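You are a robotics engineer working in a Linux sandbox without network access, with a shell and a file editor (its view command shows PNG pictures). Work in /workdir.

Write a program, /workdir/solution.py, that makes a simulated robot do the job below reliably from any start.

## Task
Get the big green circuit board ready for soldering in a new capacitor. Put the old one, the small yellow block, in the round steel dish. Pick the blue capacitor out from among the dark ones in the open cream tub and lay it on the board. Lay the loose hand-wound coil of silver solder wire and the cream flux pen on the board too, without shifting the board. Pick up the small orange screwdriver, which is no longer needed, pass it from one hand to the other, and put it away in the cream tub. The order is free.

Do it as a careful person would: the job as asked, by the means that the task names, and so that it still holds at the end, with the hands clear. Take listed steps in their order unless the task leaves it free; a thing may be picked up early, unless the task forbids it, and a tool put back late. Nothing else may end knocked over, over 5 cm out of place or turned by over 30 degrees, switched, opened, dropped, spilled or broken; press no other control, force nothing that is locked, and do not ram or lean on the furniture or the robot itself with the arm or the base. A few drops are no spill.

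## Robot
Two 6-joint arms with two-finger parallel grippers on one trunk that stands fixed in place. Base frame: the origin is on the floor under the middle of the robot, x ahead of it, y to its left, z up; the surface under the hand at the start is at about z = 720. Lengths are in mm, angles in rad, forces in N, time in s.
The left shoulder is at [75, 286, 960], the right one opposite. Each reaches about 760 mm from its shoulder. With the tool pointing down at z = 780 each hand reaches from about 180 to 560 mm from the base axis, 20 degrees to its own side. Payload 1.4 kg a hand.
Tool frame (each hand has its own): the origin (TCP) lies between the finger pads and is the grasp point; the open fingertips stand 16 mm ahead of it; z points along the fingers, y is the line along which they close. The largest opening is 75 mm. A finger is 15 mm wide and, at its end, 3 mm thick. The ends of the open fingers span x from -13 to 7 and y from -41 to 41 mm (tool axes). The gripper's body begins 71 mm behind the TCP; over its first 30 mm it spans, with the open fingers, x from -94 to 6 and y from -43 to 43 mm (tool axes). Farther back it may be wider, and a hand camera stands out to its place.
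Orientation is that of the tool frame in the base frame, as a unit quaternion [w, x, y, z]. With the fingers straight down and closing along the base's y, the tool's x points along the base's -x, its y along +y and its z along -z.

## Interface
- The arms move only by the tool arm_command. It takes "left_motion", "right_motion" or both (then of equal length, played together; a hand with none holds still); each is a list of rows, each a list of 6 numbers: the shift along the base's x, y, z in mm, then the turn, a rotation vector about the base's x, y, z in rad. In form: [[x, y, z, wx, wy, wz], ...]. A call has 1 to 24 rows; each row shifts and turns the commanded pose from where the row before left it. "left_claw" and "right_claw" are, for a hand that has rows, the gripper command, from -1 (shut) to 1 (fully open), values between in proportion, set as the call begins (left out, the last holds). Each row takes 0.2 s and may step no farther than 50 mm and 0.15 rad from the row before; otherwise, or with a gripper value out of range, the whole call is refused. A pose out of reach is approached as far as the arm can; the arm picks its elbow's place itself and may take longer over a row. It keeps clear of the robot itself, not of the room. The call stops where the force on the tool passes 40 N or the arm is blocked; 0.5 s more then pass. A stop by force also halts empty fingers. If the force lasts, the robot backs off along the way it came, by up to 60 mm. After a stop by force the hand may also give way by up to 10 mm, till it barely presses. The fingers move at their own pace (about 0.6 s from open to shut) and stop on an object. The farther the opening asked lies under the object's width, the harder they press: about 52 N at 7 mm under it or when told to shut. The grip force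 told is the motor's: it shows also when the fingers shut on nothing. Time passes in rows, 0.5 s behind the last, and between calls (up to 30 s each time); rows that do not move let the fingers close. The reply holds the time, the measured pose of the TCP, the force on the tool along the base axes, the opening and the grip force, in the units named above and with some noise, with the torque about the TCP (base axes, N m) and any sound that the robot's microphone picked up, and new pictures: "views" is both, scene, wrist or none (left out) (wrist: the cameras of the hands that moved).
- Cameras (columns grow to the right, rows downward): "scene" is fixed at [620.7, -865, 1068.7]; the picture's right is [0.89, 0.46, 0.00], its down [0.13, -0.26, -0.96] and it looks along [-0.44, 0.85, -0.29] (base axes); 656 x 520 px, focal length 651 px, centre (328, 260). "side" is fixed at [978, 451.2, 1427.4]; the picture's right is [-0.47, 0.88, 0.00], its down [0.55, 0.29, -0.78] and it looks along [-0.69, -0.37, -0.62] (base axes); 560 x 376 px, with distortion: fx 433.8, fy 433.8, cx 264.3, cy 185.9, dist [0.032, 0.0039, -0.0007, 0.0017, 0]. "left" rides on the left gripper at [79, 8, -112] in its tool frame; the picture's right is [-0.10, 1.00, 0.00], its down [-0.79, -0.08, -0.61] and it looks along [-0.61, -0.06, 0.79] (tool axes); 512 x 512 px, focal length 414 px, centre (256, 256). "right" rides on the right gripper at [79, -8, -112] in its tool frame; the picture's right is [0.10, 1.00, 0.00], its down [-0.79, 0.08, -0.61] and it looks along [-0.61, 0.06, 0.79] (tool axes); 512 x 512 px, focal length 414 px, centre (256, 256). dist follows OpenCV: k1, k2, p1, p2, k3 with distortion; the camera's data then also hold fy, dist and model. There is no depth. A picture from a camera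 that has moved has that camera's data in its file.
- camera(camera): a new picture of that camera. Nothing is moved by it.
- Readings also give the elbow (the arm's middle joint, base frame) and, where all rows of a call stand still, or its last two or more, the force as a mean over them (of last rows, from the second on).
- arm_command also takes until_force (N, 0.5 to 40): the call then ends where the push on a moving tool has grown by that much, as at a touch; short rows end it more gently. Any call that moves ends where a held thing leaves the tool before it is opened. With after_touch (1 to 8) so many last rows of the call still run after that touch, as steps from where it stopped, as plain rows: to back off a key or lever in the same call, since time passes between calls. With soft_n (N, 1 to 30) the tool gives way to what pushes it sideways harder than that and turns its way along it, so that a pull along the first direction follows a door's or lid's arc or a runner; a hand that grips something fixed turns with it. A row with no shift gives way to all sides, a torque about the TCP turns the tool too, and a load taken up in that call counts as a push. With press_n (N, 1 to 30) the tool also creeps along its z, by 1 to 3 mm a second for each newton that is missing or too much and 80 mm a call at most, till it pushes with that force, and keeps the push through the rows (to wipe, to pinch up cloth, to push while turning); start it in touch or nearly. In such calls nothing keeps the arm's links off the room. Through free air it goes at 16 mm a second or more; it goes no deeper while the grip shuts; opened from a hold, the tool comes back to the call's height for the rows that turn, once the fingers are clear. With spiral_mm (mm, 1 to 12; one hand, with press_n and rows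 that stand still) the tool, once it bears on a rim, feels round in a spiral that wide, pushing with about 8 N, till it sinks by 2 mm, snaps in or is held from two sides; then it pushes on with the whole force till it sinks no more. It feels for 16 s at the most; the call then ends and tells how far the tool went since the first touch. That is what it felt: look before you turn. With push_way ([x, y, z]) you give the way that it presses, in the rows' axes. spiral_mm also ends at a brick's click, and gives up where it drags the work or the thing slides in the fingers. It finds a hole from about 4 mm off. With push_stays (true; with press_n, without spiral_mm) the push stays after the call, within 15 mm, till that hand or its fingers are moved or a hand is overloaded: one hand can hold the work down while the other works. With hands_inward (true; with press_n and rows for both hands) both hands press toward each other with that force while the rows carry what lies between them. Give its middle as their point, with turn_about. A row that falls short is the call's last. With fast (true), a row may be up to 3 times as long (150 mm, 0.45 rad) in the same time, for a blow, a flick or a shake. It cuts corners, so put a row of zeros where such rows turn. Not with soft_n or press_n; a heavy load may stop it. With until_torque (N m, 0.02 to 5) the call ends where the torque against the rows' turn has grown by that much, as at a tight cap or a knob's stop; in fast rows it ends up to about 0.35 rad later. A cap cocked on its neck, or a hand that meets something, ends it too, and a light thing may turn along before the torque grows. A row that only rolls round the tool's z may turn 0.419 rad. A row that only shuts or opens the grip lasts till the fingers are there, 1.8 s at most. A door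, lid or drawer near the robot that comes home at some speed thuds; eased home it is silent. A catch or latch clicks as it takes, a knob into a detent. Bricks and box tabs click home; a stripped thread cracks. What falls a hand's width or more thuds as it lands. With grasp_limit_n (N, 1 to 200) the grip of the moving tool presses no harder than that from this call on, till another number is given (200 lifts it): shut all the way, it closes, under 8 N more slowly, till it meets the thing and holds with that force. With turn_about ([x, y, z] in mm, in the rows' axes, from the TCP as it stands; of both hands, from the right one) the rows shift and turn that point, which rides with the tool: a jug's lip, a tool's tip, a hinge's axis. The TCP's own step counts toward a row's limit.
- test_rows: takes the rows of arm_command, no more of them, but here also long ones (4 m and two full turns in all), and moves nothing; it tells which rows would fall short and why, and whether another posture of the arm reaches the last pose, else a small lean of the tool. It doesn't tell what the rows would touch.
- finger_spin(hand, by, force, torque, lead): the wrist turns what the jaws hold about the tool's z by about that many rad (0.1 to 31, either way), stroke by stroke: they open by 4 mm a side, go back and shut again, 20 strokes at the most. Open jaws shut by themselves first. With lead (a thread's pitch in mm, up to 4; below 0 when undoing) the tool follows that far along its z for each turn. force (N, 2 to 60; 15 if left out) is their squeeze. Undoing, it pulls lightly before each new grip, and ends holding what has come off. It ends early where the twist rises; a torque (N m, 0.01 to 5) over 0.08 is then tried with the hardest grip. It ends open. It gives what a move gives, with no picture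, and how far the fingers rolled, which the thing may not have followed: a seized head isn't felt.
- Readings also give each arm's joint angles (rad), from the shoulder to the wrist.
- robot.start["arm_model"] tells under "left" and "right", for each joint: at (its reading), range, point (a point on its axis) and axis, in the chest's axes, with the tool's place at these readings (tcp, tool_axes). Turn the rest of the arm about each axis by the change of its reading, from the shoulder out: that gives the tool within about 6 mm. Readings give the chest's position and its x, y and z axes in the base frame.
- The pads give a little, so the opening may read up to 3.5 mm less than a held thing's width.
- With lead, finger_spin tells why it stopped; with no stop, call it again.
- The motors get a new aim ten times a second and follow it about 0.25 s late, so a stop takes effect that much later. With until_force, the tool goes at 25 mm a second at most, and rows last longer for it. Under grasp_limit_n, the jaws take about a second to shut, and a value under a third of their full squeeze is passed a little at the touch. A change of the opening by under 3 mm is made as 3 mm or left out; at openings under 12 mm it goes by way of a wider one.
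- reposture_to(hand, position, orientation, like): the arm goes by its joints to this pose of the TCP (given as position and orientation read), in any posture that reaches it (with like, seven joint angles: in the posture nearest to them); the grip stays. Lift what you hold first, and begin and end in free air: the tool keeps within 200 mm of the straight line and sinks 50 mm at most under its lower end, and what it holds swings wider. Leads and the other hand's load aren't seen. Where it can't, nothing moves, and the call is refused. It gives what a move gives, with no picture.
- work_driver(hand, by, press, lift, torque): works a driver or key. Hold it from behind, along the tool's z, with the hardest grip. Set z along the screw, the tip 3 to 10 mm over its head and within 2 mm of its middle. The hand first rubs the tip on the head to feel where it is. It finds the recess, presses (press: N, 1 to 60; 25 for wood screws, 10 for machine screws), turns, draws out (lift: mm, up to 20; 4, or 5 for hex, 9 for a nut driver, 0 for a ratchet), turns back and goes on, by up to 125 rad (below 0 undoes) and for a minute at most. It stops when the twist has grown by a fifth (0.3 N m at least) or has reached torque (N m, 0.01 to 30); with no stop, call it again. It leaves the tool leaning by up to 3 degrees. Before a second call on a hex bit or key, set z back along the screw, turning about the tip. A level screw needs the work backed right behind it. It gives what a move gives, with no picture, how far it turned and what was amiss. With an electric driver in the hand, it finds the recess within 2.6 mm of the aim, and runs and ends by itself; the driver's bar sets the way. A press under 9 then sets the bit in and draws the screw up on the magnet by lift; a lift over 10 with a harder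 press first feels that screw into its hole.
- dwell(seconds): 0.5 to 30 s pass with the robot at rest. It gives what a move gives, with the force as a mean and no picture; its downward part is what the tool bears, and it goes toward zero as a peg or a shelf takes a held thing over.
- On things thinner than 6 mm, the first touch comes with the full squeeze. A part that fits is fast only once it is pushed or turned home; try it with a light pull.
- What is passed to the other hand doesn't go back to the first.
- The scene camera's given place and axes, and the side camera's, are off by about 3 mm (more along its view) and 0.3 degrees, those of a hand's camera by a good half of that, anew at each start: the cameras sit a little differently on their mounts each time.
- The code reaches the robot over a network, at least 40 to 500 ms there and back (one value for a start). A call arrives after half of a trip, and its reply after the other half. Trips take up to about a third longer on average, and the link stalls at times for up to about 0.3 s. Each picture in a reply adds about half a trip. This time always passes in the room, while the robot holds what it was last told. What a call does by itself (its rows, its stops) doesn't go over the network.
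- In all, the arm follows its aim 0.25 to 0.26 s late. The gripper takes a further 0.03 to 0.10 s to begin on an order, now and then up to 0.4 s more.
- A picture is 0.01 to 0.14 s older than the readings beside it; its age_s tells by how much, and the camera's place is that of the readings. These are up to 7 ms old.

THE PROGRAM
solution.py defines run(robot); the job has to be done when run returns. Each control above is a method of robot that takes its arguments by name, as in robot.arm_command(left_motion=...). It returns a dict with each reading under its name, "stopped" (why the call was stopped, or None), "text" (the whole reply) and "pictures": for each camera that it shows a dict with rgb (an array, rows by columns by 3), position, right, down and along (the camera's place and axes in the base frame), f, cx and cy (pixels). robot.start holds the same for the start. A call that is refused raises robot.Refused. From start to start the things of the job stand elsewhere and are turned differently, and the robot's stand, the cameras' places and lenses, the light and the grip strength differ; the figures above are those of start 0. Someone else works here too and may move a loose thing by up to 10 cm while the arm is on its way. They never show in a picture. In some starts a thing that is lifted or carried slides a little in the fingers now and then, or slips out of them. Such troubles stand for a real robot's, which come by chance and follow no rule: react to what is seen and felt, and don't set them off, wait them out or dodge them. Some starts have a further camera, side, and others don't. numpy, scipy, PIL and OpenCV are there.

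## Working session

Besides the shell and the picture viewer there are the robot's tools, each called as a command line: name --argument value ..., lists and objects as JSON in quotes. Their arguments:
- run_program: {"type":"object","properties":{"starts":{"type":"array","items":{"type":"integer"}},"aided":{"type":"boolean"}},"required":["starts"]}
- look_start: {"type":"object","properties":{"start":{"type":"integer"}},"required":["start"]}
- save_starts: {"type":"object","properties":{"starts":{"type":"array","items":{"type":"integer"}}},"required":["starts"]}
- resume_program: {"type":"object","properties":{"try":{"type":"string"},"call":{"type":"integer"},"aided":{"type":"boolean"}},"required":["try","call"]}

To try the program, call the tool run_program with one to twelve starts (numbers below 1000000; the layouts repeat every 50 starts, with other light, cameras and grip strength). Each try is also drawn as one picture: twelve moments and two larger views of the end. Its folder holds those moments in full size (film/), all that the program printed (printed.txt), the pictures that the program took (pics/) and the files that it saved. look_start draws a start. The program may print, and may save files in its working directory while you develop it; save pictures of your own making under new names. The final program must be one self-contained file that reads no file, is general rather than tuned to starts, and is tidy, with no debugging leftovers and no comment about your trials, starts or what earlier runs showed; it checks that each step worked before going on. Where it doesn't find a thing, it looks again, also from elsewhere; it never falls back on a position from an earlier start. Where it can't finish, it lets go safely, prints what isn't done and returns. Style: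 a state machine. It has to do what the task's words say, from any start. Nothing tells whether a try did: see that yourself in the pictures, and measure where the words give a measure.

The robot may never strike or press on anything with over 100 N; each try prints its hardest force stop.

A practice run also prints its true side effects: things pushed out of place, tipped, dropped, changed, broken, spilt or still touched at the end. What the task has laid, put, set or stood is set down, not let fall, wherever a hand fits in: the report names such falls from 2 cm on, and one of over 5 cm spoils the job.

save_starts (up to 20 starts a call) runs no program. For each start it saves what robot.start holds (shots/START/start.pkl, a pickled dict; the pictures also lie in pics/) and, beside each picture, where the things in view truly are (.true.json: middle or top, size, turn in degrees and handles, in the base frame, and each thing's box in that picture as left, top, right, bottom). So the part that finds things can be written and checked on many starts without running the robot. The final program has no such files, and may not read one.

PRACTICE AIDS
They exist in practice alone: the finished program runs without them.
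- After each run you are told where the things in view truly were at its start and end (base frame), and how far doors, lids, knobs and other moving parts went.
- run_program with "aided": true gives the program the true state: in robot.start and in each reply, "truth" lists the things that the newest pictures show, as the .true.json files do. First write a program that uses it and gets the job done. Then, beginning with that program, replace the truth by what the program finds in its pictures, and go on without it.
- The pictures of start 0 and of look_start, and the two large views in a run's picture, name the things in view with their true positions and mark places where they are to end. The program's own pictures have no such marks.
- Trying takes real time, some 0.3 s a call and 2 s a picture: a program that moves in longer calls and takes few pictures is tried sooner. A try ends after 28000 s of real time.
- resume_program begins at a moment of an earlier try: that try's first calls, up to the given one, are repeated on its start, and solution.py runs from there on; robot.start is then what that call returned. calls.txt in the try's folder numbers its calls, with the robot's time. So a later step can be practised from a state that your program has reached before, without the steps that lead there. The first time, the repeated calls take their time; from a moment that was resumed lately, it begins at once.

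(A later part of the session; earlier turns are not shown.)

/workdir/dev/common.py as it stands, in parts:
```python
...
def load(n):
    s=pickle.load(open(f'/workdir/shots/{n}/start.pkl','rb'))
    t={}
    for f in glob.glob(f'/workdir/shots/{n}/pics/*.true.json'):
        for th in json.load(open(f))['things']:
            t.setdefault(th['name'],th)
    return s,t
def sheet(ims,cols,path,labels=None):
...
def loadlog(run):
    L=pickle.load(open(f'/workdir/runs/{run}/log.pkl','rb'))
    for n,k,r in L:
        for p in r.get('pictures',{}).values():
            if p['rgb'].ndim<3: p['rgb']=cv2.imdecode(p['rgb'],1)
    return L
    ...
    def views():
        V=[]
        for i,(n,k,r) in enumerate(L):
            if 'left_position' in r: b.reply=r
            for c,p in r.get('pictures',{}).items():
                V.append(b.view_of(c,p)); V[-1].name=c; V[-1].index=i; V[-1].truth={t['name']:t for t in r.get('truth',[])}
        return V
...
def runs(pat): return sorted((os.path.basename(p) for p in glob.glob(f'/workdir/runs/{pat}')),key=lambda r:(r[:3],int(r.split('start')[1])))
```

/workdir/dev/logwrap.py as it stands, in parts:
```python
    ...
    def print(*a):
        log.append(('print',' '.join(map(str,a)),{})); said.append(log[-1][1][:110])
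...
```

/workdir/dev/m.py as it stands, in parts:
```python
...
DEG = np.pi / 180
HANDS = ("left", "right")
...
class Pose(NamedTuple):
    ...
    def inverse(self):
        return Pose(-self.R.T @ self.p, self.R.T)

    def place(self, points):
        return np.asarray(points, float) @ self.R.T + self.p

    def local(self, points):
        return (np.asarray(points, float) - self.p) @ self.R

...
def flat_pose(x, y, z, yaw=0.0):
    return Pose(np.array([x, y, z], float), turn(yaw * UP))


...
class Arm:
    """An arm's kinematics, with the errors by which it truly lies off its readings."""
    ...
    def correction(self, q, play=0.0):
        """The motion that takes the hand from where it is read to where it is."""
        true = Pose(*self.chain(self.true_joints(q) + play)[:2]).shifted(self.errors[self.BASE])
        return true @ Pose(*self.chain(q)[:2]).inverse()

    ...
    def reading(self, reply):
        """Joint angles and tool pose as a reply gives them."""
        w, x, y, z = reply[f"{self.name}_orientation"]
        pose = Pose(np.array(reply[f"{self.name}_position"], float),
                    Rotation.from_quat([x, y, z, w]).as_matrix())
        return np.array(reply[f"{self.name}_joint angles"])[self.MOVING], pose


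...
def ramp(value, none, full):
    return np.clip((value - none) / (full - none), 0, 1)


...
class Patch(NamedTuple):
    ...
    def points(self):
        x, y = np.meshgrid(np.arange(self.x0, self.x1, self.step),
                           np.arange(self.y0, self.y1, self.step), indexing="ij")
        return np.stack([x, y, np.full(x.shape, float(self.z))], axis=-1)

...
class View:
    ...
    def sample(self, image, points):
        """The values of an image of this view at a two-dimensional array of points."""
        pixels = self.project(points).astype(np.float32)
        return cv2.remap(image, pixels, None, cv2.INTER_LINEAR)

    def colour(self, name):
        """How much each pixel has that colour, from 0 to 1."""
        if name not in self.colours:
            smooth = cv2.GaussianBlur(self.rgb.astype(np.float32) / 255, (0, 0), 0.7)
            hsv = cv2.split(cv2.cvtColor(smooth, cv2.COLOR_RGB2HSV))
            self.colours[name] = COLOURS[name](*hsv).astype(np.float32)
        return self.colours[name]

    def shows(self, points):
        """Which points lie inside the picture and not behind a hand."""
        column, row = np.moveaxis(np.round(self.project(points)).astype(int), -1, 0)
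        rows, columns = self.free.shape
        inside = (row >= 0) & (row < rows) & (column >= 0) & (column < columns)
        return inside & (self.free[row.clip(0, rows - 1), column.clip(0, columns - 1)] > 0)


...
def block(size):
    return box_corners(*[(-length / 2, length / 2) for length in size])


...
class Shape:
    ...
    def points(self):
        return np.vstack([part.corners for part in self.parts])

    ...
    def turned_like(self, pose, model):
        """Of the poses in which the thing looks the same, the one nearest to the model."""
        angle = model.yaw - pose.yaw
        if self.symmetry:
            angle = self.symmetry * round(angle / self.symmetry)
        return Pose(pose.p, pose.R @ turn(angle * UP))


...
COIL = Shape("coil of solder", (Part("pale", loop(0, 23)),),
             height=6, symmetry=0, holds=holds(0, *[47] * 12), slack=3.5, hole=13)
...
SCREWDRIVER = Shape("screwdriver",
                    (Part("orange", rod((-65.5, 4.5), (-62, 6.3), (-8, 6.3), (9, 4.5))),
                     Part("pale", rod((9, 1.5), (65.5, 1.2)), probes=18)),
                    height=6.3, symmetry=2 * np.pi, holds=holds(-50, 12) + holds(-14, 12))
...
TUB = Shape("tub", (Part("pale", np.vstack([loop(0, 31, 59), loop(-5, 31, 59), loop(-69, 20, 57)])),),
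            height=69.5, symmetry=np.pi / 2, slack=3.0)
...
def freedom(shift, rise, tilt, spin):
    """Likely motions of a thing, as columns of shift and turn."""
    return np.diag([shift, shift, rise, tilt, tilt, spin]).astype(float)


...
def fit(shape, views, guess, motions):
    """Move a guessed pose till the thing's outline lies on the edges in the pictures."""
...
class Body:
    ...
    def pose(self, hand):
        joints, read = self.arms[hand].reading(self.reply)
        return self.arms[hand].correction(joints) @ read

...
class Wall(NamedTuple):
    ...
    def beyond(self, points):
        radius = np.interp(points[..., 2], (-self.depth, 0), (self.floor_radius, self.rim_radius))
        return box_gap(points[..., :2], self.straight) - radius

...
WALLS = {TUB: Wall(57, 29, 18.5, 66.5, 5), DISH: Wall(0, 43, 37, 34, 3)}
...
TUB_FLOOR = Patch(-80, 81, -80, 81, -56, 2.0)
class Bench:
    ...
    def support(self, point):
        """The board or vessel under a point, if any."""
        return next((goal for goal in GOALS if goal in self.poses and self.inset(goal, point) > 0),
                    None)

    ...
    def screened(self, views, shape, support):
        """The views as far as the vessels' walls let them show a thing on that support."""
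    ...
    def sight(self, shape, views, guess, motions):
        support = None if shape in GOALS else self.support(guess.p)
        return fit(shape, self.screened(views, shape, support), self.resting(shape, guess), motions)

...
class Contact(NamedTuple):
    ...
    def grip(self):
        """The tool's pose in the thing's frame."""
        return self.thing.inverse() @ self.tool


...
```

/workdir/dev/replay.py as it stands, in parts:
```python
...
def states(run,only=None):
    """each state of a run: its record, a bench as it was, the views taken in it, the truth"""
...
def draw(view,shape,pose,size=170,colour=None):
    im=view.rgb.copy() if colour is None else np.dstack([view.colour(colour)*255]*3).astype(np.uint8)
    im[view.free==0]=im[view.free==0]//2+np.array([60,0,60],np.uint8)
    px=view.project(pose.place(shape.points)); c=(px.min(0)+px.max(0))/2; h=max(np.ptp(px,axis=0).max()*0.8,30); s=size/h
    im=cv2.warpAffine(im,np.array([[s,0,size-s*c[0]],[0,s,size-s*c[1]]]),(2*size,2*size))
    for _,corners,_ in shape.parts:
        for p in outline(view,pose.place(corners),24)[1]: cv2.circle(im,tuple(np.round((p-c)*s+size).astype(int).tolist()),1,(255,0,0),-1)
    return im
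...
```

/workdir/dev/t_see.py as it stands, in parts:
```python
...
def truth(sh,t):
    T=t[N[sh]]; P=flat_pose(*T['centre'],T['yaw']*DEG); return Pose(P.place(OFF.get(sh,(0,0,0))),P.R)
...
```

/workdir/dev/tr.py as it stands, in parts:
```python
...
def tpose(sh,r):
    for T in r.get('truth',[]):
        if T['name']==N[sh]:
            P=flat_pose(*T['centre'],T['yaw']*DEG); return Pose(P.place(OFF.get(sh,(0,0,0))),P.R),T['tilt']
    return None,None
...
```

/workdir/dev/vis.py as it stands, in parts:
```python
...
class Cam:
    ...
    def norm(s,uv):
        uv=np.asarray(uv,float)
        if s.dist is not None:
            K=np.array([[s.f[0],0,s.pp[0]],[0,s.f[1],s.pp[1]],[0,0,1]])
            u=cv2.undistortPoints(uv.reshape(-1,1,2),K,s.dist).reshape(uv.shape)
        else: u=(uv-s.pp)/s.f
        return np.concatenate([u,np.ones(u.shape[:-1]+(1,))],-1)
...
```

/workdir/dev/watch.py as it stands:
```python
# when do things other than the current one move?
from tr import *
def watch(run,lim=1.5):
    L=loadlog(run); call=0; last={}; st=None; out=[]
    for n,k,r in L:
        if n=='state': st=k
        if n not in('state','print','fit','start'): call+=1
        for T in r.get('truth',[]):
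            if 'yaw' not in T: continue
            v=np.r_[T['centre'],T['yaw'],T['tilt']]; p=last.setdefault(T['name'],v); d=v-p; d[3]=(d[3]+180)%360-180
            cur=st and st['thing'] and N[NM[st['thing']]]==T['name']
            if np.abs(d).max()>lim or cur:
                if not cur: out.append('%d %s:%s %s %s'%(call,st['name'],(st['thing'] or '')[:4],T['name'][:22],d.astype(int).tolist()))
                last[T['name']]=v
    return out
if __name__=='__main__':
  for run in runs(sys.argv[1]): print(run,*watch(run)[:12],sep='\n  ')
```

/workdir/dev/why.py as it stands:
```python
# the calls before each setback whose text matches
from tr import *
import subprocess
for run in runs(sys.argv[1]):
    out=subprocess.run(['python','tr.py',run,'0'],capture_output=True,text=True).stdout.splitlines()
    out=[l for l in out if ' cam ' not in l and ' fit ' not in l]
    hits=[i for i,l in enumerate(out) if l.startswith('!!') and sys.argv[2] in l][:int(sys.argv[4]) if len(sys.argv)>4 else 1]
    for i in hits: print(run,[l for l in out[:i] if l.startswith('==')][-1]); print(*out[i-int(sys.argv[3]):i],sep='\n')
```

View /workdir/dev/a.png

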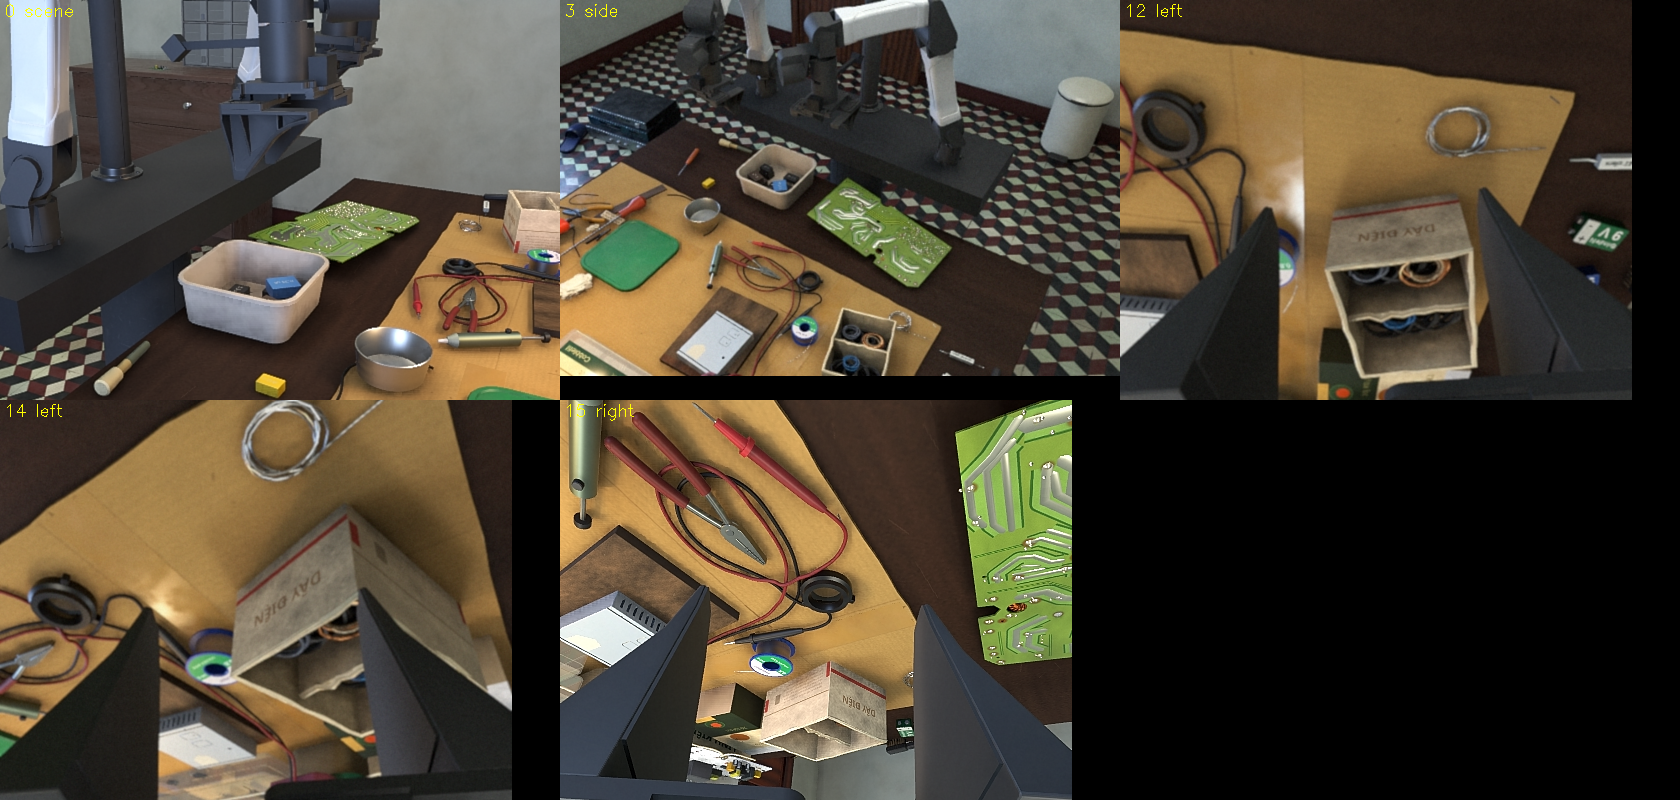

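```bash
cd /workdir/dev && cat > t_i.py <<'E'
from replay import *
ims=[];lab=[]
for run in runs(sys.argv[1]):
    for name in ('aim','carry'):
      for S in states(run,(name,)):
        if S.views and S.thing is COIL:
            v=S.views[0]
            if name=='carry':
                g=v.tool@S.held.grip.inverse(); s=fit(COIL,[v],g,freedom(6,0.1,0,0)); d=v.tool.local(s.pose.p)-v.tool.local(g.p); txt='%s'%d.round()
            else: s=S.bench.sight(COIL,[v],S.bench.poses[COIL],freedom(6,1,0,.15)); txt='%s'%(s.pose.p-v.truth[COIL].p).round()
            ims.append(draw(v,COIL,s.pose,130)); lab.append('%s %.2f %s'%(run[9:],s.agreement,txt)); break
sheet(ims[:16],6,'a.png',lab)
E
python t_i.py '013*'
```

```text
(no output)
```

View /workdir/dev/a.png

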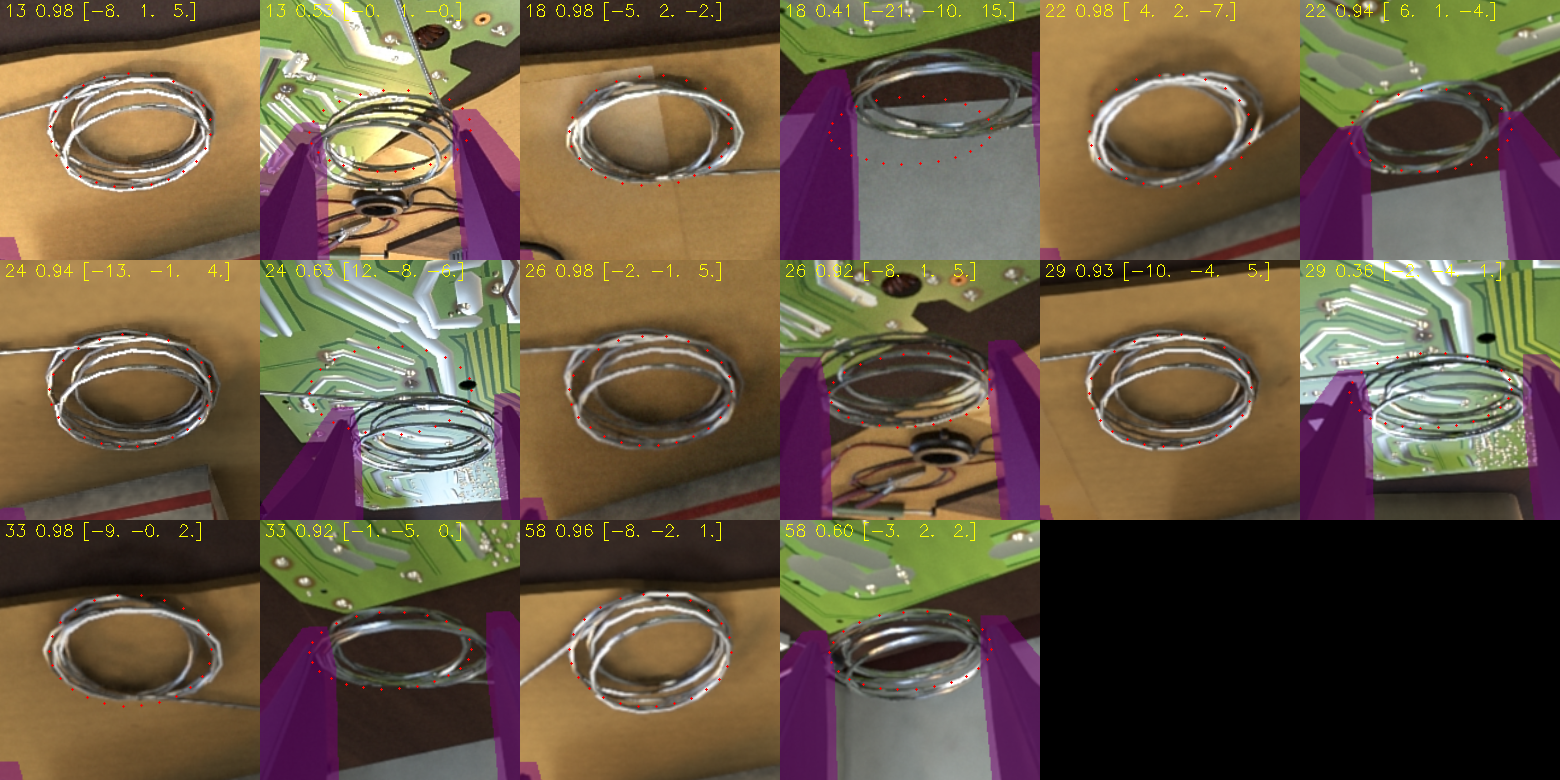

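```bash
cd /workdir/dev && cat > t_j.py <<'E'
from tr import *
for run in sum((runs(p) for p in sys.argv[1:]),[]):
    L=loadlog(run); A={h:Arm(h,L[0][2]) for h in HANDS}; st=None; C=[e for e in L if e[0] in('state','arm_command')]
    for i,(n,k,r) in enumerate(C):
        if n=='state':
            st=k
            for h in HANDS: A[h].errors=k['errors'][h]
        if n=='arm_command' and st['name']=='grasp':
            h=st['plan']['hand']
            if k.get(h+'_claw')==-1 and st['thing'][:3]=='coi':
                q,P=A[h].reading(prev); P=A[h].correction(q)@P
                T0=tpose(COIL,prev)[0]; T1,t1=tpose(COIL,r); nx=[e for e in C[i+1:i+6] if e[0]=='arm_command'][-1][2]; T2,t2=tpose(COIL,nx)
                print(run[:3],run[9:],'pitch %.0f'%(np.arccos(-P.R[2,2])/DEG),'reached-plan',(P.p-st['plan']['tool'][0]).round(),'T-tcp',(T0.p-P.p).round(),'yaw %.0f'%(T0.yaw/DEG),'close',(T1.p-T0.p).round(),'%.0f'%((T1.yaw-T0.yaw)/DEG),'w%.0f'%r[h+'_gripper_width'],'tilt',t1,t2,'w%.0f'%nx[h+'_gripper_width'])
            prev=r
E
python t_j.py '01*'
```

```text
010 0 pitch 19 reached-plan [-2. -1. -2.] T-tcp [  6.  -1. -14.] yaw 95 close [2. 0. 0.] 0 w49 tilt 0 0 w49
010 2 pitch 20 reached-plan [-2.  0. -5.] T-tcp [15.  4. -8.] yaw -107 close [0. 0. 0.] 0 w48 tilt 0 0 w48
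010 3 pitch 20 reached-plan [-0. -0. -2.] T-tcp [  8.  -1. -11.] yaw -86 close [ 0. -1.  0.] 0 w49 tilt 0 0 w49
010 4 pitch 20 reached-plan [ 1.  1. -2.] T-tcp [ 15.   4. -13.] yaw -90 close [-1.  1.  0.] -2 w49 tilt 0 0 w49
010 5 pitch 20 reached-plan [ 1.  0. -2.] T-tcp [  8.  -5. -12.] yaw -122 close [ 0. -2.  0.] 0 w49 tilt 0 0 w49
010 7 pitch 19 reached-plan [-3. -1. -4.] T-tcp [ 17.   2. -13.] yaw -73 close [ 2. -1.  1.] 1 w48 tilt 0 0 w48
010 8 pitch 20 reached-plan [-0. -0. -4.] T-tcp [ 10.   4. -15.] yaw -54 close [-0.  1.  0.] 1 w46 tilt 0 0 w46
010 9 pitch 21 reached-plan [4. 0. 0.] T-tcp [  4.  -4. -16.] yaw 103 close [ 0. -1.  0.] 0 w48 tilt 0 0 w48Traceback (most recent call last):
  File "/workdir/dev/t_j.py", line 8, in <module>
    if n=='arm_command' and st['name']=='grasp':
                            ~~^^^^^^^^
TypeError: 'NoneType' object is not subscriptable
```

```bash
cd /workdir/dev && python t_j.py '009*' '012*' '013*' 2>&1 | tail -40
```

```text
009 1 pitch 20 reached-plan [ 0.  0. -1.] T-tcp [  6.   3. -12.] yaw 84 close [1. 1. 0.] 0 w49 tilt 0 6 w49
009 6 pitch 20 reached-plan [ 1. -1. -3.] T-tcp [ 13.  -4. -13.] yaw -59 close [2. 4. 1.] 2 w48 tilt 2 6 w48
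012 13 pitch 20 reached-plan [ 0. -0. -3.] T-tcp [ 10.   0. -12.] yaw -86 close [0. 1. 0.] 0 w0 tilt 0 0 w71
012 13 pitch 20 reached-plan [ 0. -0. -1.] T-tcp [  6.   9. -15.] yaw -77 close [0. 0. 0.] 0 w0 tilt 0 0 w71
012 13 pitch 20 reached-plan [-1.  0. -2.] T-tcp [  8.  -9. -14.] yaw -77 close [0. 0. 0.] 0 w0 tilt 0 0 w72
012 13 pitch 20 reached-plan [ 0. -1. -1.] T-tcp [ -1.  10. -13.] yaw -77 close [0. 0. 0.] 0 w0 tilt 0 0 w71
012 13 pitch 20 reached-plan [ 0. -0. -1.] T-tcp [ -1. -11. -14.] yaw -78 close [0. 0. 0.] 0 w0 tilt 0 0 w71
012 13 pitch 20 reached-plan [ 0. -1. -3.] T-tcp [ 10.   6. -13.] yaw -78 close [0. 0. 0.] 0 w0 tilt 0 0 w71
012 13 pitch 35 reached-plan [ 0.  1. -1.] T-tcp [ 18.  -9. -15.] yaw -78 close [0. 0. 0.] 0 w0 tilt 0 0 w71
012 31 pitch 20 reached-plan [ 1.  1. -2.] T-tcp [ 12.  -6. -12.] yaw -87 close [0. 1. 0.] -1 w50 tilt 0 0 w50
012 50 pitch 20 reached-plan [1. 1. 1.] T-tcp [  0.  -3. -13.] yaw 95 close [0. 0. 1.] 0 w49 tilt 0 0 w49
012 58 pitch 20 reached-plan [-0. -0. -2.] T-tcp [ 13.   1. -11.] yaw -54 close [52. -5.  0.] 17 w0 tilt 0 0 w72
012 58 pitch 20 reached-plan [-1. -1. -2.] T-tcp [ 13.   6. -13.] yaw -37 close [ 8. -2.  0.] -4 w0 tilt 0 0 w71
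012 58 pitch 20 reached-plan [ 1. -0.  3.] T-tcp [ 12.  -3. -18.] yaw -41 close [0. 0. 0.] 0 w0 tilt 0 1 w20
013 13 pitch 31 reached-plan [  4.  -0. -11.] T-tcp [15. -0. -6.] yaw -85 close [23. -3.  0.] -31 w0 tilt 0 0 w71
013 13 pitch 30 reached-plan [ -1.  -1. -14.] T-tcp [18.  6. -5.] yaw -115 close [ 22. -12.   2.] -53 w0 tilt 4 0 w71
013 13 pitch 30 reached-plan [  1.   1. -11.] T-tcp [12. -0. -4.] yaw -164 close [29. -1.  0.] 8 w0 tilt 0 0 w71
013 13 pitch 30 reached-plan [2. 1. 1.] T-tcp [ 11.  -4. -15.] yaw -156 close [5. 7. 0.] 0 w0 tilt 0 0 w71
013 13 pitch 30 reached-plan [-2. -0. -4.] T-tcp [ 9.  1. -4.] yaw -156 close [2. 0. 0.] 0 w43 tilt 0 0 w43
013 18 pitch 30 reached-plan [-1. -1. -1.] T-tcp [13. -1. -9.] yaw 76 close [2. 2. 1.] 0 w49 tilt 1 1 w49
013 22 pitch 30 reached-plan [1. 1. 2.] T-tcp [ 3. -4. -6.] yaw 115 close [-3. -1.  0.] 17 w45 tilt 1 1 w45
013 24 pitch 30 reached-plan [-0. -0. -7.] T-tcp [21.  2. -9.] yaw -92 close [3. 1. 0.] 0 w49 tilt 0 0 w0
013 24 pitch 30 reached-plan [-2. -0. -6.] T-tcp [21.  1. -8.] yaw -103 close [ 7. -0.  1.] -3 w48 tilt 1 2 w48
013 26 pitch 30 reached-plan [-1.  1. -2.] T-tcp [ 11.   0. -15.] yaw -99 close [ 4. -0.  0.] -1 w49 tilt 1 1 w49
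013 29 pitch 30 reached-plan [-2. -0. -5.] T-tcp [ 20.   4. -12.] yaw -92 close [5. 1. 0.] 0 w49 tilt 1 1 w49
013 33 pitch 31 reached-plan [ 1.  1. -2.] T-tcp [ 15.  -1. -12.] yaw 62 close [0. 0. 0.] 0 w48 tilt 0 0 w48
013 58 pitch 30 reached-plan [-0.  0. -4.] T-tcp [16.  3. -9.] yaw -54 close [3. 0. 0.] 0 w48 tilt 1 1 w48
```

```bash
cd /workdir/dev && python tr.py 013_start26 | tail -8; python why.py '013*' 'above its place' 6 3; python tr.py 013_start29 | tail -3
```

```text
choose@144 aim:scre@144 grasp@149 lift@153 pass_over@157 carry@169 set_down@174 !! screwdriver: the hand met something above its place recover@176 lift@177 carry@179 set_down@183 check@188 
choose@199 review@199 !! screwdriver: it is no longer seen in its place recover@218 
choose@218 find:scre@218 aim:scre@232 !! screwdriver: it is no longer where it was recover@238 
choose@239 find:scre@239 aim:scre@258 !! screwdriver: it is no longer where it was recover@264 
choose@265 find:scre@265 aim:scre@284 !! screwdriver: it is no longer where it was recover@290 
choose@291 find:scre@291 aim:scre@310 !! screwdriver: it is no longer where it was recover@316 
choose@317 find:scre@317 aim:scre@336 !! screwdriver: it is no longer where it was recover@342 
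choose@343 review@343 finish@361 !! Not done: the screwdriver is not at the tub. 013_start26 == set_down screwdriver (342 -76 747)
== carry screwdriver None
170 r 18 (-94 -412 33)  -> (285.2 -497.1 940.8) F (-6 4 -1) w42.0  T(396 -4 841)
171 l 12 (-104 -82 -14)  -> (341.9 -75.6 840.2) F (-0 2 1) w12.4  T(292 -77 824)
== set_down screwdriver (342 -76 747)
175 l 7 (-1 2 -31) uf -> (343.1 -75.5 812.6) F (-3 4 2) w12.4  T(293 -77 797)
176 l 9 (-1 0 -39) uf -> (341.7 -77.0 781.4) F (-3 5 3) w12.4  T(293 -78 767)
013_start29 == set_down screwdriver (383 -86 743)
156 r 20 (-29 -425 33)  -> (284.5 -499.0 939.2) F (-4 4 -2) w42.2  T(401 1 845)
157 l 16 (16 -40 -5)  -> (403.3 -39.6 847.7) F (-6 5 -1) w12.1  T(410 -48 842)
158 l 15 (-18 -42 -8)  -> (384.0 -86.3 839.6) F (-0 2 -0) w12.1  T(376 -86 828)
== set_down screwdriver (383 -86 743)
162 l 7 (-2 1 -31) uf -> (383.2 -86.9 812.8) F (1 -1 1) w12.1  T(376 -86 801)
163 l 10 (0 1 -44) uf -> (384.0 -86.2 780.9) F (-5 5 6) w12.1  T(376 -85 770)
choose@103 aim:flux@103 grasp@108 lift@112 carry@116 set_down@120 check@125 
choose@130 aim:scre@130 grasp@135 lift@139 pass_over@143 carry@155 set_down@161 !! screwdriver: the hand met something above its place recover@163 lift@164 carry@166 set_down@170 check@175 
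choose@186 review@186 finish@203 
```

```bash
cd /workdir/dev && cat > t_k.py <<'E'
from tr import *
# misses of the steer calls in approaches
for run in sum((runs(p) for p in sys.argv[1:]),[]):
    L=loadlog(run); out=[]
    for n,k,r in L:
        if n=='state':
            st=k
            if k['name'] in('grasp','set_down'): out.append('| %s:%s'%(k['name'][0],k['thing'][:3]))
        if n=='arm_command' and 'miss' in k and st['name'] in('grasp','set_down'):
            h=st['plan']['hand']; out.append('%.0f/%.0f'%(k['miss'][2],r[h+'_wrist_force'][2]))
    print(run[9:],' '.join(out)[:520])
E
python t_k.py '013*'; python watch.py '013_start2*'; python tr.py 013_start26 179 198 | grep -v ' cam '
```

```text
13 | g:yel 1/2 1/2 0/3 | s:yel -1/2 1/2 1/1 1/2 | g:coi 2/0 -1/3 -1/2 1/3 5/5 | g:coi 0/2 -2/2 -0/4 -1/2 2/5 | g:coi 1/3 0/1 -1/3 1/1 5/5 | g:coi 1/2 4/5 7/5 | g:coi -1/2 -0/3 2/6 7/7 | s:coi 2/1 1/1 0/1 0/2 | g:blu 0/2 -3/2 -0/1 | s:blu 1/1 2/1 1/1 0/2 | g:flu -3/1 0/1 5/9 | s:flu 1/1 0/2 -0/1 -1/0 | g:scr -1/2 -1/1 3/6 8/13 | s:scr 0/-0 0/1 1/1 1/2
18 | g:yel -0/2 -0/2 -0/0 | s:yel -0/2 0/1 -0/-0 -0/1 | g:coi -2/1 -1/3 5/6 | s:coi 1/3 0/2 0/1 -0/2 | g:blu 0/3 -0/1 0/4 | s:blu 2/0 1/2 2/0 1/1 | g:flu 1/2 1/4 10/12 | s:flu -1/1 -2/2 -6/0 1/1 | g:scr 1/2 1/3 9/12 | s:scr -1/1 1/1 1/1 0/2
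22 | g:yel -0/2 0/2 0/1 | s:yel 4/1 -3/3 -1/3 -1/3 | g:coi -0/2 0/2 8/5 | s:coi -0/2 0/1 -1/2 0/1 | g:blu -0/1 1/1 2/2 | s:blu 1/2 -0/1 1/2 0/1 | g:flu -1/2 0/3 4/11 | s:flu 1/2 -0/2 -0/3 -1/1 | g:scr -0/2 1/3 5/5 | s:scr -2/1 0/2 0/2 4/2
24 | g:yel 0/0 0/2 -0/-0 | s:yel -3/0 2/0 0/2 -2/-0 | g:coi 0/0 -0/1 -1/4 4/4 | g:coi -1/0 -1/2 1/4 5/4 | s:coi 1/2 1/2 1/1 0/2 | g:blu -3/-1 1/0 1/2 | s:blu -2/3 -2/1 0/2 -1/1 | g:flu -0/2 -1/2 2/6 7/10 | s:flu -2/1 0/2 -1/1 -2/2 | g:scr 1/0 -0/1 -0/2 5/4 | s:scr 1/2 -1/2 1/4 -1/1
26 | g:yel -2/0 1/2 2/4 | s:yel 1/2 0/2 0/2 1/2 | g:coi -1/2 -3/2 4/6 | s:coi 2/2 1/3 1/2 1/-0 | g:blu 0/1 1/2 -0/1 | s:blu 1/2 0/3 -0/2 0/2 | g:flu -0/2 1/1 11/14 | s:flu 2/2 1/1 1/2 0/2 | g:scr -1/2 -1/2 9/13 | s:scr 1/2 8/3 | s:scr 1/2 -1/2 -1/1 -2/2
29 | g:yel -3/2 0/2 -0/2 | s:yel -1/1 2/2 1/3 2/2 | g:coi -0/2 -1/2 1/4 6/9 | s:coi -0/2 -1/2 0/1 0/1 | g:blu 1/1 1/2 2/4 | s:blu 1/2 -2/1 -1/1 2/1 | g:flu 1/2 1/0 7/10 | s:flu -1/2 0/2 -2/0 -0/0 | g:scr 1/2 1/2 6/8 | s:scr 1/1 12/6 | s:scr -4/0 1/1 0/2 7/3
33 | g:yel -0/2 0/3 -0/2 | s:yel -1/3 -2/2 -0/2 -0/1 | g:coi 0/3 -1/1 4/4 | s:coi 0/2 1/2 0/4 0/3 | g:blu -1/-0 1/2 1/2 | s:blu 1/2 -0/3 1/2 0/2 | g:flu 1/2 2/3 5/8 | s:flu 1/1 1/1 0/2 -0/-0 | g:scr 1/2 -0/2 6/8 | s:scr 1/3 -0/2 1/2 7/5
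58 | g:yel 0/2 -0/1 1/1 | s:yel -0/1 0/2 1/2 -2/2 | g:coi -1/4 -2/3 2/5 7/8 | s:coi -2/3 -1/4 -0/2 -1/4 | g:blu 1/2 0/2 2/2 | s:blu 0/1 1/2 -0/1 1/2 | g:flu -1/1 -2/2 8/6 | s:flu 1/1 1/2 0/1 2/4 | g:scr 0/2 -1/2 7/13 | s:scr -0/1 -2/2 0/2 -0/2
013_start22
  84 grasp:blue black eight microfarad [8, 8, 0, -1, 0]
013_start24
  187 set_down:scre black one microfarad c [-16, -1, -2, -1, 31]
013_start26
  86 grasp:blue black eight microfarad [-4, 2, 0, -1, 0]
  176 set_down:scre brown four microfarad  [0, -1, 1, 0, 3]
  177 recover:scre brown four microfarad  [0, 0, -1, -1, -3]
  187 set_down:scre black one-point-five m [-3, 5, 0, 0, 0]
013_start29
  86 grasp:blue black eight microfarad [7, 7, 0, 0, 0]
  174 set_down:scre black one-point-five m [1, -2, 4, 1, 13]
  175 set_down:scre black one-point-five m [-1, 1, -4, 0, -13]
179 l 3 (0 -0 13)  -> (341.7 -75.7 834.1) F (-0 0 -0) w12.4  T(292 -77 818)
== carry screwdriver None
180 l 18 (15 -71 -5)  -> (358.4 -143.6 838.5) F (-3 8 -0) w12.4  T(355 -91 824)
   fit tub 3 (297.4 -108.7 793.4) 6 0.73 1.27
== set_down screwdriver (357 -146 749)
184 l 8 (-2 1 -32) uf -> (359.1 -146.7 813.0) F (0 1 2) w12.4  T(357 -93 799)
185 l 9 (-0 1 -37) uf -> (357.9 -144.6 774.0) F (1 -2 2) w12.4  T(355 -92 760)
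186 l 4 (-1 0 -15) uf -> (356.9 -145.0 759.3) F (3 -4 1) w12.4  T(355 -91 745)
187 l 4 (1 -1 -10) uf -> (355.9 -144.0 747.1) F (-3 4 2) w12.4  T(354 -90 733)
188 l 2 (0 0 0)  -> (355.9 -144.4 747.3) F (-1 3 1) w21.2  T(353 -91 729)
== check screwdriver (357 -146 749)
189 l 4 (3 -4 30)  -> (356.2 -144.2 761.3) F (-0 0 -2) w21.2  T(353 -91 729)
190 l 3 (-0 -0 22)  -> (357.5 -147.0 787.2) F (4 -4 -1) w21.2  T(353 -91 729)
191 l 5 (-1 1 39)  -> (356.6 -145.4 822.1) F (-2 7 -1) w21.2  T(353 -91 729)
192 l 3 (-1 1 13)  -> (356.4 -143.8 834.0) F (0 1 -3) w21.2  T(353 -91 729)
193 l 2 (0 0 0)  -> (356.4 -144.1 836.3) F (-0 0 -1) w74.8  T(353 -91 729)
   fit screwdriver 1 (353.1 -99.4 743.1) 97 0.09 0.05
   fit screwdriver 1 (315.4 -170.3 743.2) -175 0.24 0.24
195 r 2 (0 0 0)  -> (284.5 -498.3 940.6) F (-3 2 -1) w75.2  T(353 -91 729)
196 l 16 (134 388 39)  -> (486.1 229.2 883.5) F (1 0 -1) w74.8  T(353 -91 729)
197 l 15 (-194 279 50)  -> (296.5 498.4 941.4) F (4 2 2) w74.8  T(353 -91 729)
198 r 17 (49 381 -48)  -> (337.1 -110.2 895.5) F (-1 -1 0) w75.2  T(353 -91 729)
```

```bash
cd /workdir/dev && cat > t_l.py <<'E'
from replay import *
# all views of a thing in given states, with the true pose fitted
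run,names,th=sys.argv[1],sys.argv[2].split(','),sys.argv[3]; sh=[s for s in N if s.name[:3]==th][0]
ims=[];lab=[]
for S in states(run,names):
    if S.name in names and (S.thing is sh or S.name=='review'):
        for v in S.views:
            if v.shows(S.bench.poses[sh].p):
                s=S.bench.sight(sh,[v],S.bench.poses[sh],freedom(6,1,0,.15)); vv=S.bench.screened([v],sh,S.bench.support(s.pose.p))[0]
                for c in (None,sh.parts[0].colour):
                    ims.append(draw(vv,sh,s.pose,130,c)); lab.append('%s %d %.2f %.2f'%(S.name,v.call,s.agreement,s.amount))
a=int(sys.argv[4]) if len(sys.argv)>4 else 0
sheet(ims[2*a:2*a+18],6,'a.png',lab)
E
python t_l.py 013_start26 check,review,aim scr 1
```

```text
(no output)
```

View /workdir/dev/a.png

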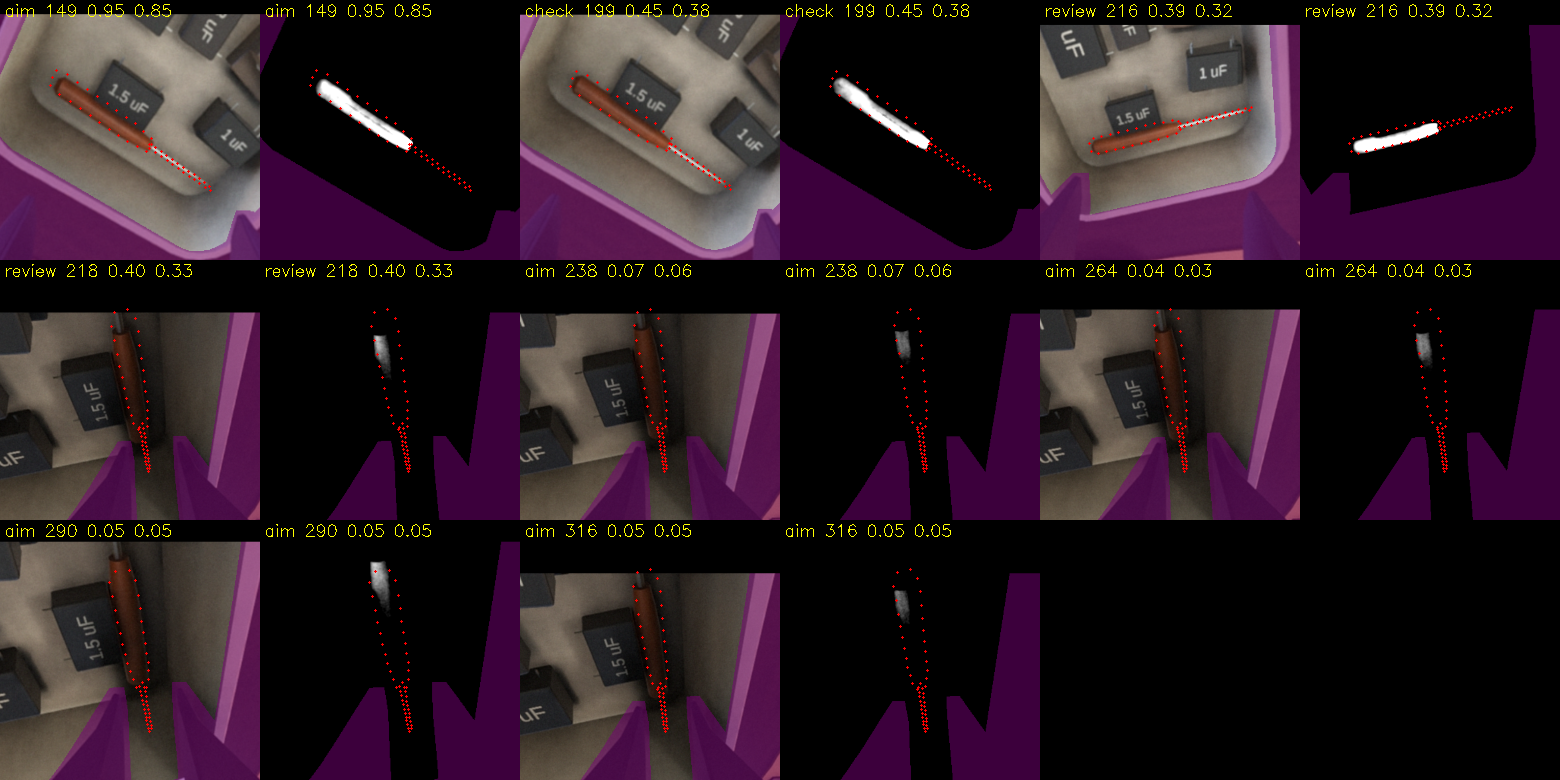

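```bash
cd /workdir/dev && cat t_heap.py; python - <<'E'
from common import *; from m import *; from t_see import N,truth
t0=load(0)[1]; T0=truth(TUB,t0)
for k,th in t0.items():
    if 'capacitor' in k and 'yellow' not in k: print(k,T0.local(th['centre']).round(),th['size'],round(th['yaw']-T0.yaw/DEG),th['foot_top_z'])
E
```

```text
from common import *; from m import *; from t_see import *
import time
def heap(tub,views):
    loc=Patch(-80,81,-80,81,-56,2.0).points(); P=tub.place(loc)
    seen=np.zeros(loc.shape[:2])+0.05; dark=seen*0.3
    for v in views:
        eye=tub.local(v.pose.p)
        at_rim=np.abs(loc+(eye-loc)*(-loc[...,2:]/(eye[2]-loc[...,2:])))
        vis=v.shows(P)&(at_rim.max(-1)<78)&(at_rim.sum(-1)<140)
        if vis.mean()<0.3: continue
        g=cv2.morphologyEx(v.sample(v.rgb[...,1],P),cv2.MORPH_OPEN,np.ones((5,5),np.uint8))
        bright=np.percentile(g[vis],70)
        w=vis*(v.focal[0]/np.linalg.norm(eye))
        seen+=w; dark+=w*np.maximum(ramp(g/bright,0.75,0.5),v.sample(v.colour('blue'),P))
    return dark/seen
ims=[]
for r in runs('007*'):
    b,V,t=surveyed(r); T=truth(TUB,t); S=fit(TUB,V,T,freedom(10,4,0.001,0.1))
    t0=time.time(); H=heap(S.pose,V)
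    im=cv2.applyColorMap(cv2.resize((H*255).astype(np.uint8),None,fx=4,fy=4,interpolation=0),cv2.COLORMAP_TURBO)[...,::-1].copy()
    for k,th in t.items():
        if 'capacitor' in k and 'yellow' not in k:
            C=T.local(flat_pose(*th['centre'],th['yaw']*DEG).place(block(th['size'])))
            cv2.polylines(im,[cv2.convexHull(((C[:,1::-1]+81)*2).astype(np.int32))],True,(255,255,255))
    B=ndimage.gaussian_filter(H**2,3); best=[]
    for x,y,a in itertools.product(range(-60,61,4),range(-60,61,4),range(0,180,5)):
        p=np.array([x,y])+np.outer(np.linspace(-65,65,14),[np.cos(a*DEG),np.sin(a*DEG)])
        if np.linalg.norm(np.maximum(np.abs(p)-52,0),axis=1).max()<17: best.append((ndimage.map_coordinates(B,(p.T+80)/2,order=1).mean(),x,y,a,p))
    p=min(best,key=lambda b:b[0])[-1]
    cv2.polylines(im,[((p[:,::-1]+81)*2).astype(np.int32)],False,(255,0,255),3)
    ims.append(im)
sheet(ims,5,'a.png')
blue film capacitor [-31. -30. -37.] [44.0, 36.0, 18.0] 40 [743.0, 761.0]
brown four microfarad capacitor [-36.  50. -34.] [42.0, 28.0, 20.0] 72 [745.0, 765.0]
black one microfarad capacitor [ 14.  50. -37.] [34.0, 22.0, 18.0] 82 [743.0, 761.0]
brown five microfarad capacitor [-27.  48. -55.] [44.0, 30.0, 22.0] 80 [723.0, 745.0]
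black two microfarad capacitor [ 18.  52. -56.] [38.0, 26.0, 20.0] 85 [723.0, 743.0]
black point-three microfarad capacitor [-31.   1. -57.] [40.0, 24.0, 18.0] 2 [723.0, 741.0]
black eight microfarad capacitor [-25. -40. -56.] [50.0, 36.0, 20.0] 0 [723.0, 743.0]
black one-point-five microfarad capacitor [ 38. -19. -59.] [40.0, 26.0, 14.0] 90 [723.0, 737.0]
```

```bash
cd /workdir/dev && cat > t_heap.py <<'E'
from replay import *
def covered(tub,views,z):
    grid=TUB_FLOOR._replace(z=z).points(); points=tub.place(grid)
    seen=np.full(grid.shape[:2],0.05); cov=0.3*seen
    for view in views:
        eye=tub.local(view.pose.p)
        at_rim=grid+(eye-grid)*z/(z-eye[2])
        visible=view.shows(points)&(WALLS[TUB].beyond(at_rim)<-6)
        if visible.mean()>0.3:
            shade=ndimage.grey_opening(view.sample(view.rgb[...,1],points),5)
            dark=ramp(shade/(1+np.percentile(shade[visible],70)),0.75,0.5)
            w=visible*view.focal[0]/np.linalg.norm(eye); seen+=w
            cov+=w*np.maximum(dark,view.sample(view.colour('blue'),points))
    return cov/seen
t0=load(0)[1]
from t_see import truth
T0=truth(TUB,t0)
ims=[];lab=[]
for r in runs(sys.argv[1])[:8]:
    S=states(r,('survey',)); V=S[0].views; tub=S[1].bench.poses[TUB]; tub=TUB.turned_like(tub,V[0].truth[TUB])
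    for z in (-56,-42,-30):
        H=covered(tub,V,z)
        im=cv2.applyColorMap(cv2.resize((H*255).astype(np.uint8),None,fx=3,fy=3,interpolation=0),cv2.COLORMAP_TURBO)[...,::-1].copy()
        for k,th in t0.items():
            if 'capacitor' in k and 'yellow' not in k and th['foot_top_z'][1]>789.5+z:
                C=T0.local(flat_pose(*th['centre'],th['yaw']*DEG).place(block(th['size'])))
                cv2.polylines(im,[cv2.convexHull(((C[:,1::-1]+81)*1.5).astype(np.int32))],True,(255,255,255))
        for s in S:
            if s.name=='set_down' and s.thing is SCREWDRIVER:
                C=tub.local(s.plan.thing.place([[-65,0,0],[65,0,0]])); P=((C[:,1::-1]+81)*1.5).astype(np.int32)
                cv2.polylines(im,[P],False,(255,0,255),2); cv2.circle(im,tuple(P[0].tolist()),6,(255,0,255),-1)
        ims.append(im); lab.append('%s %d'%(r[9:],z))
sheet(ims,6,'a.png',lab)
E
python t_heap.py '013*'
```

```text
(no output)
```

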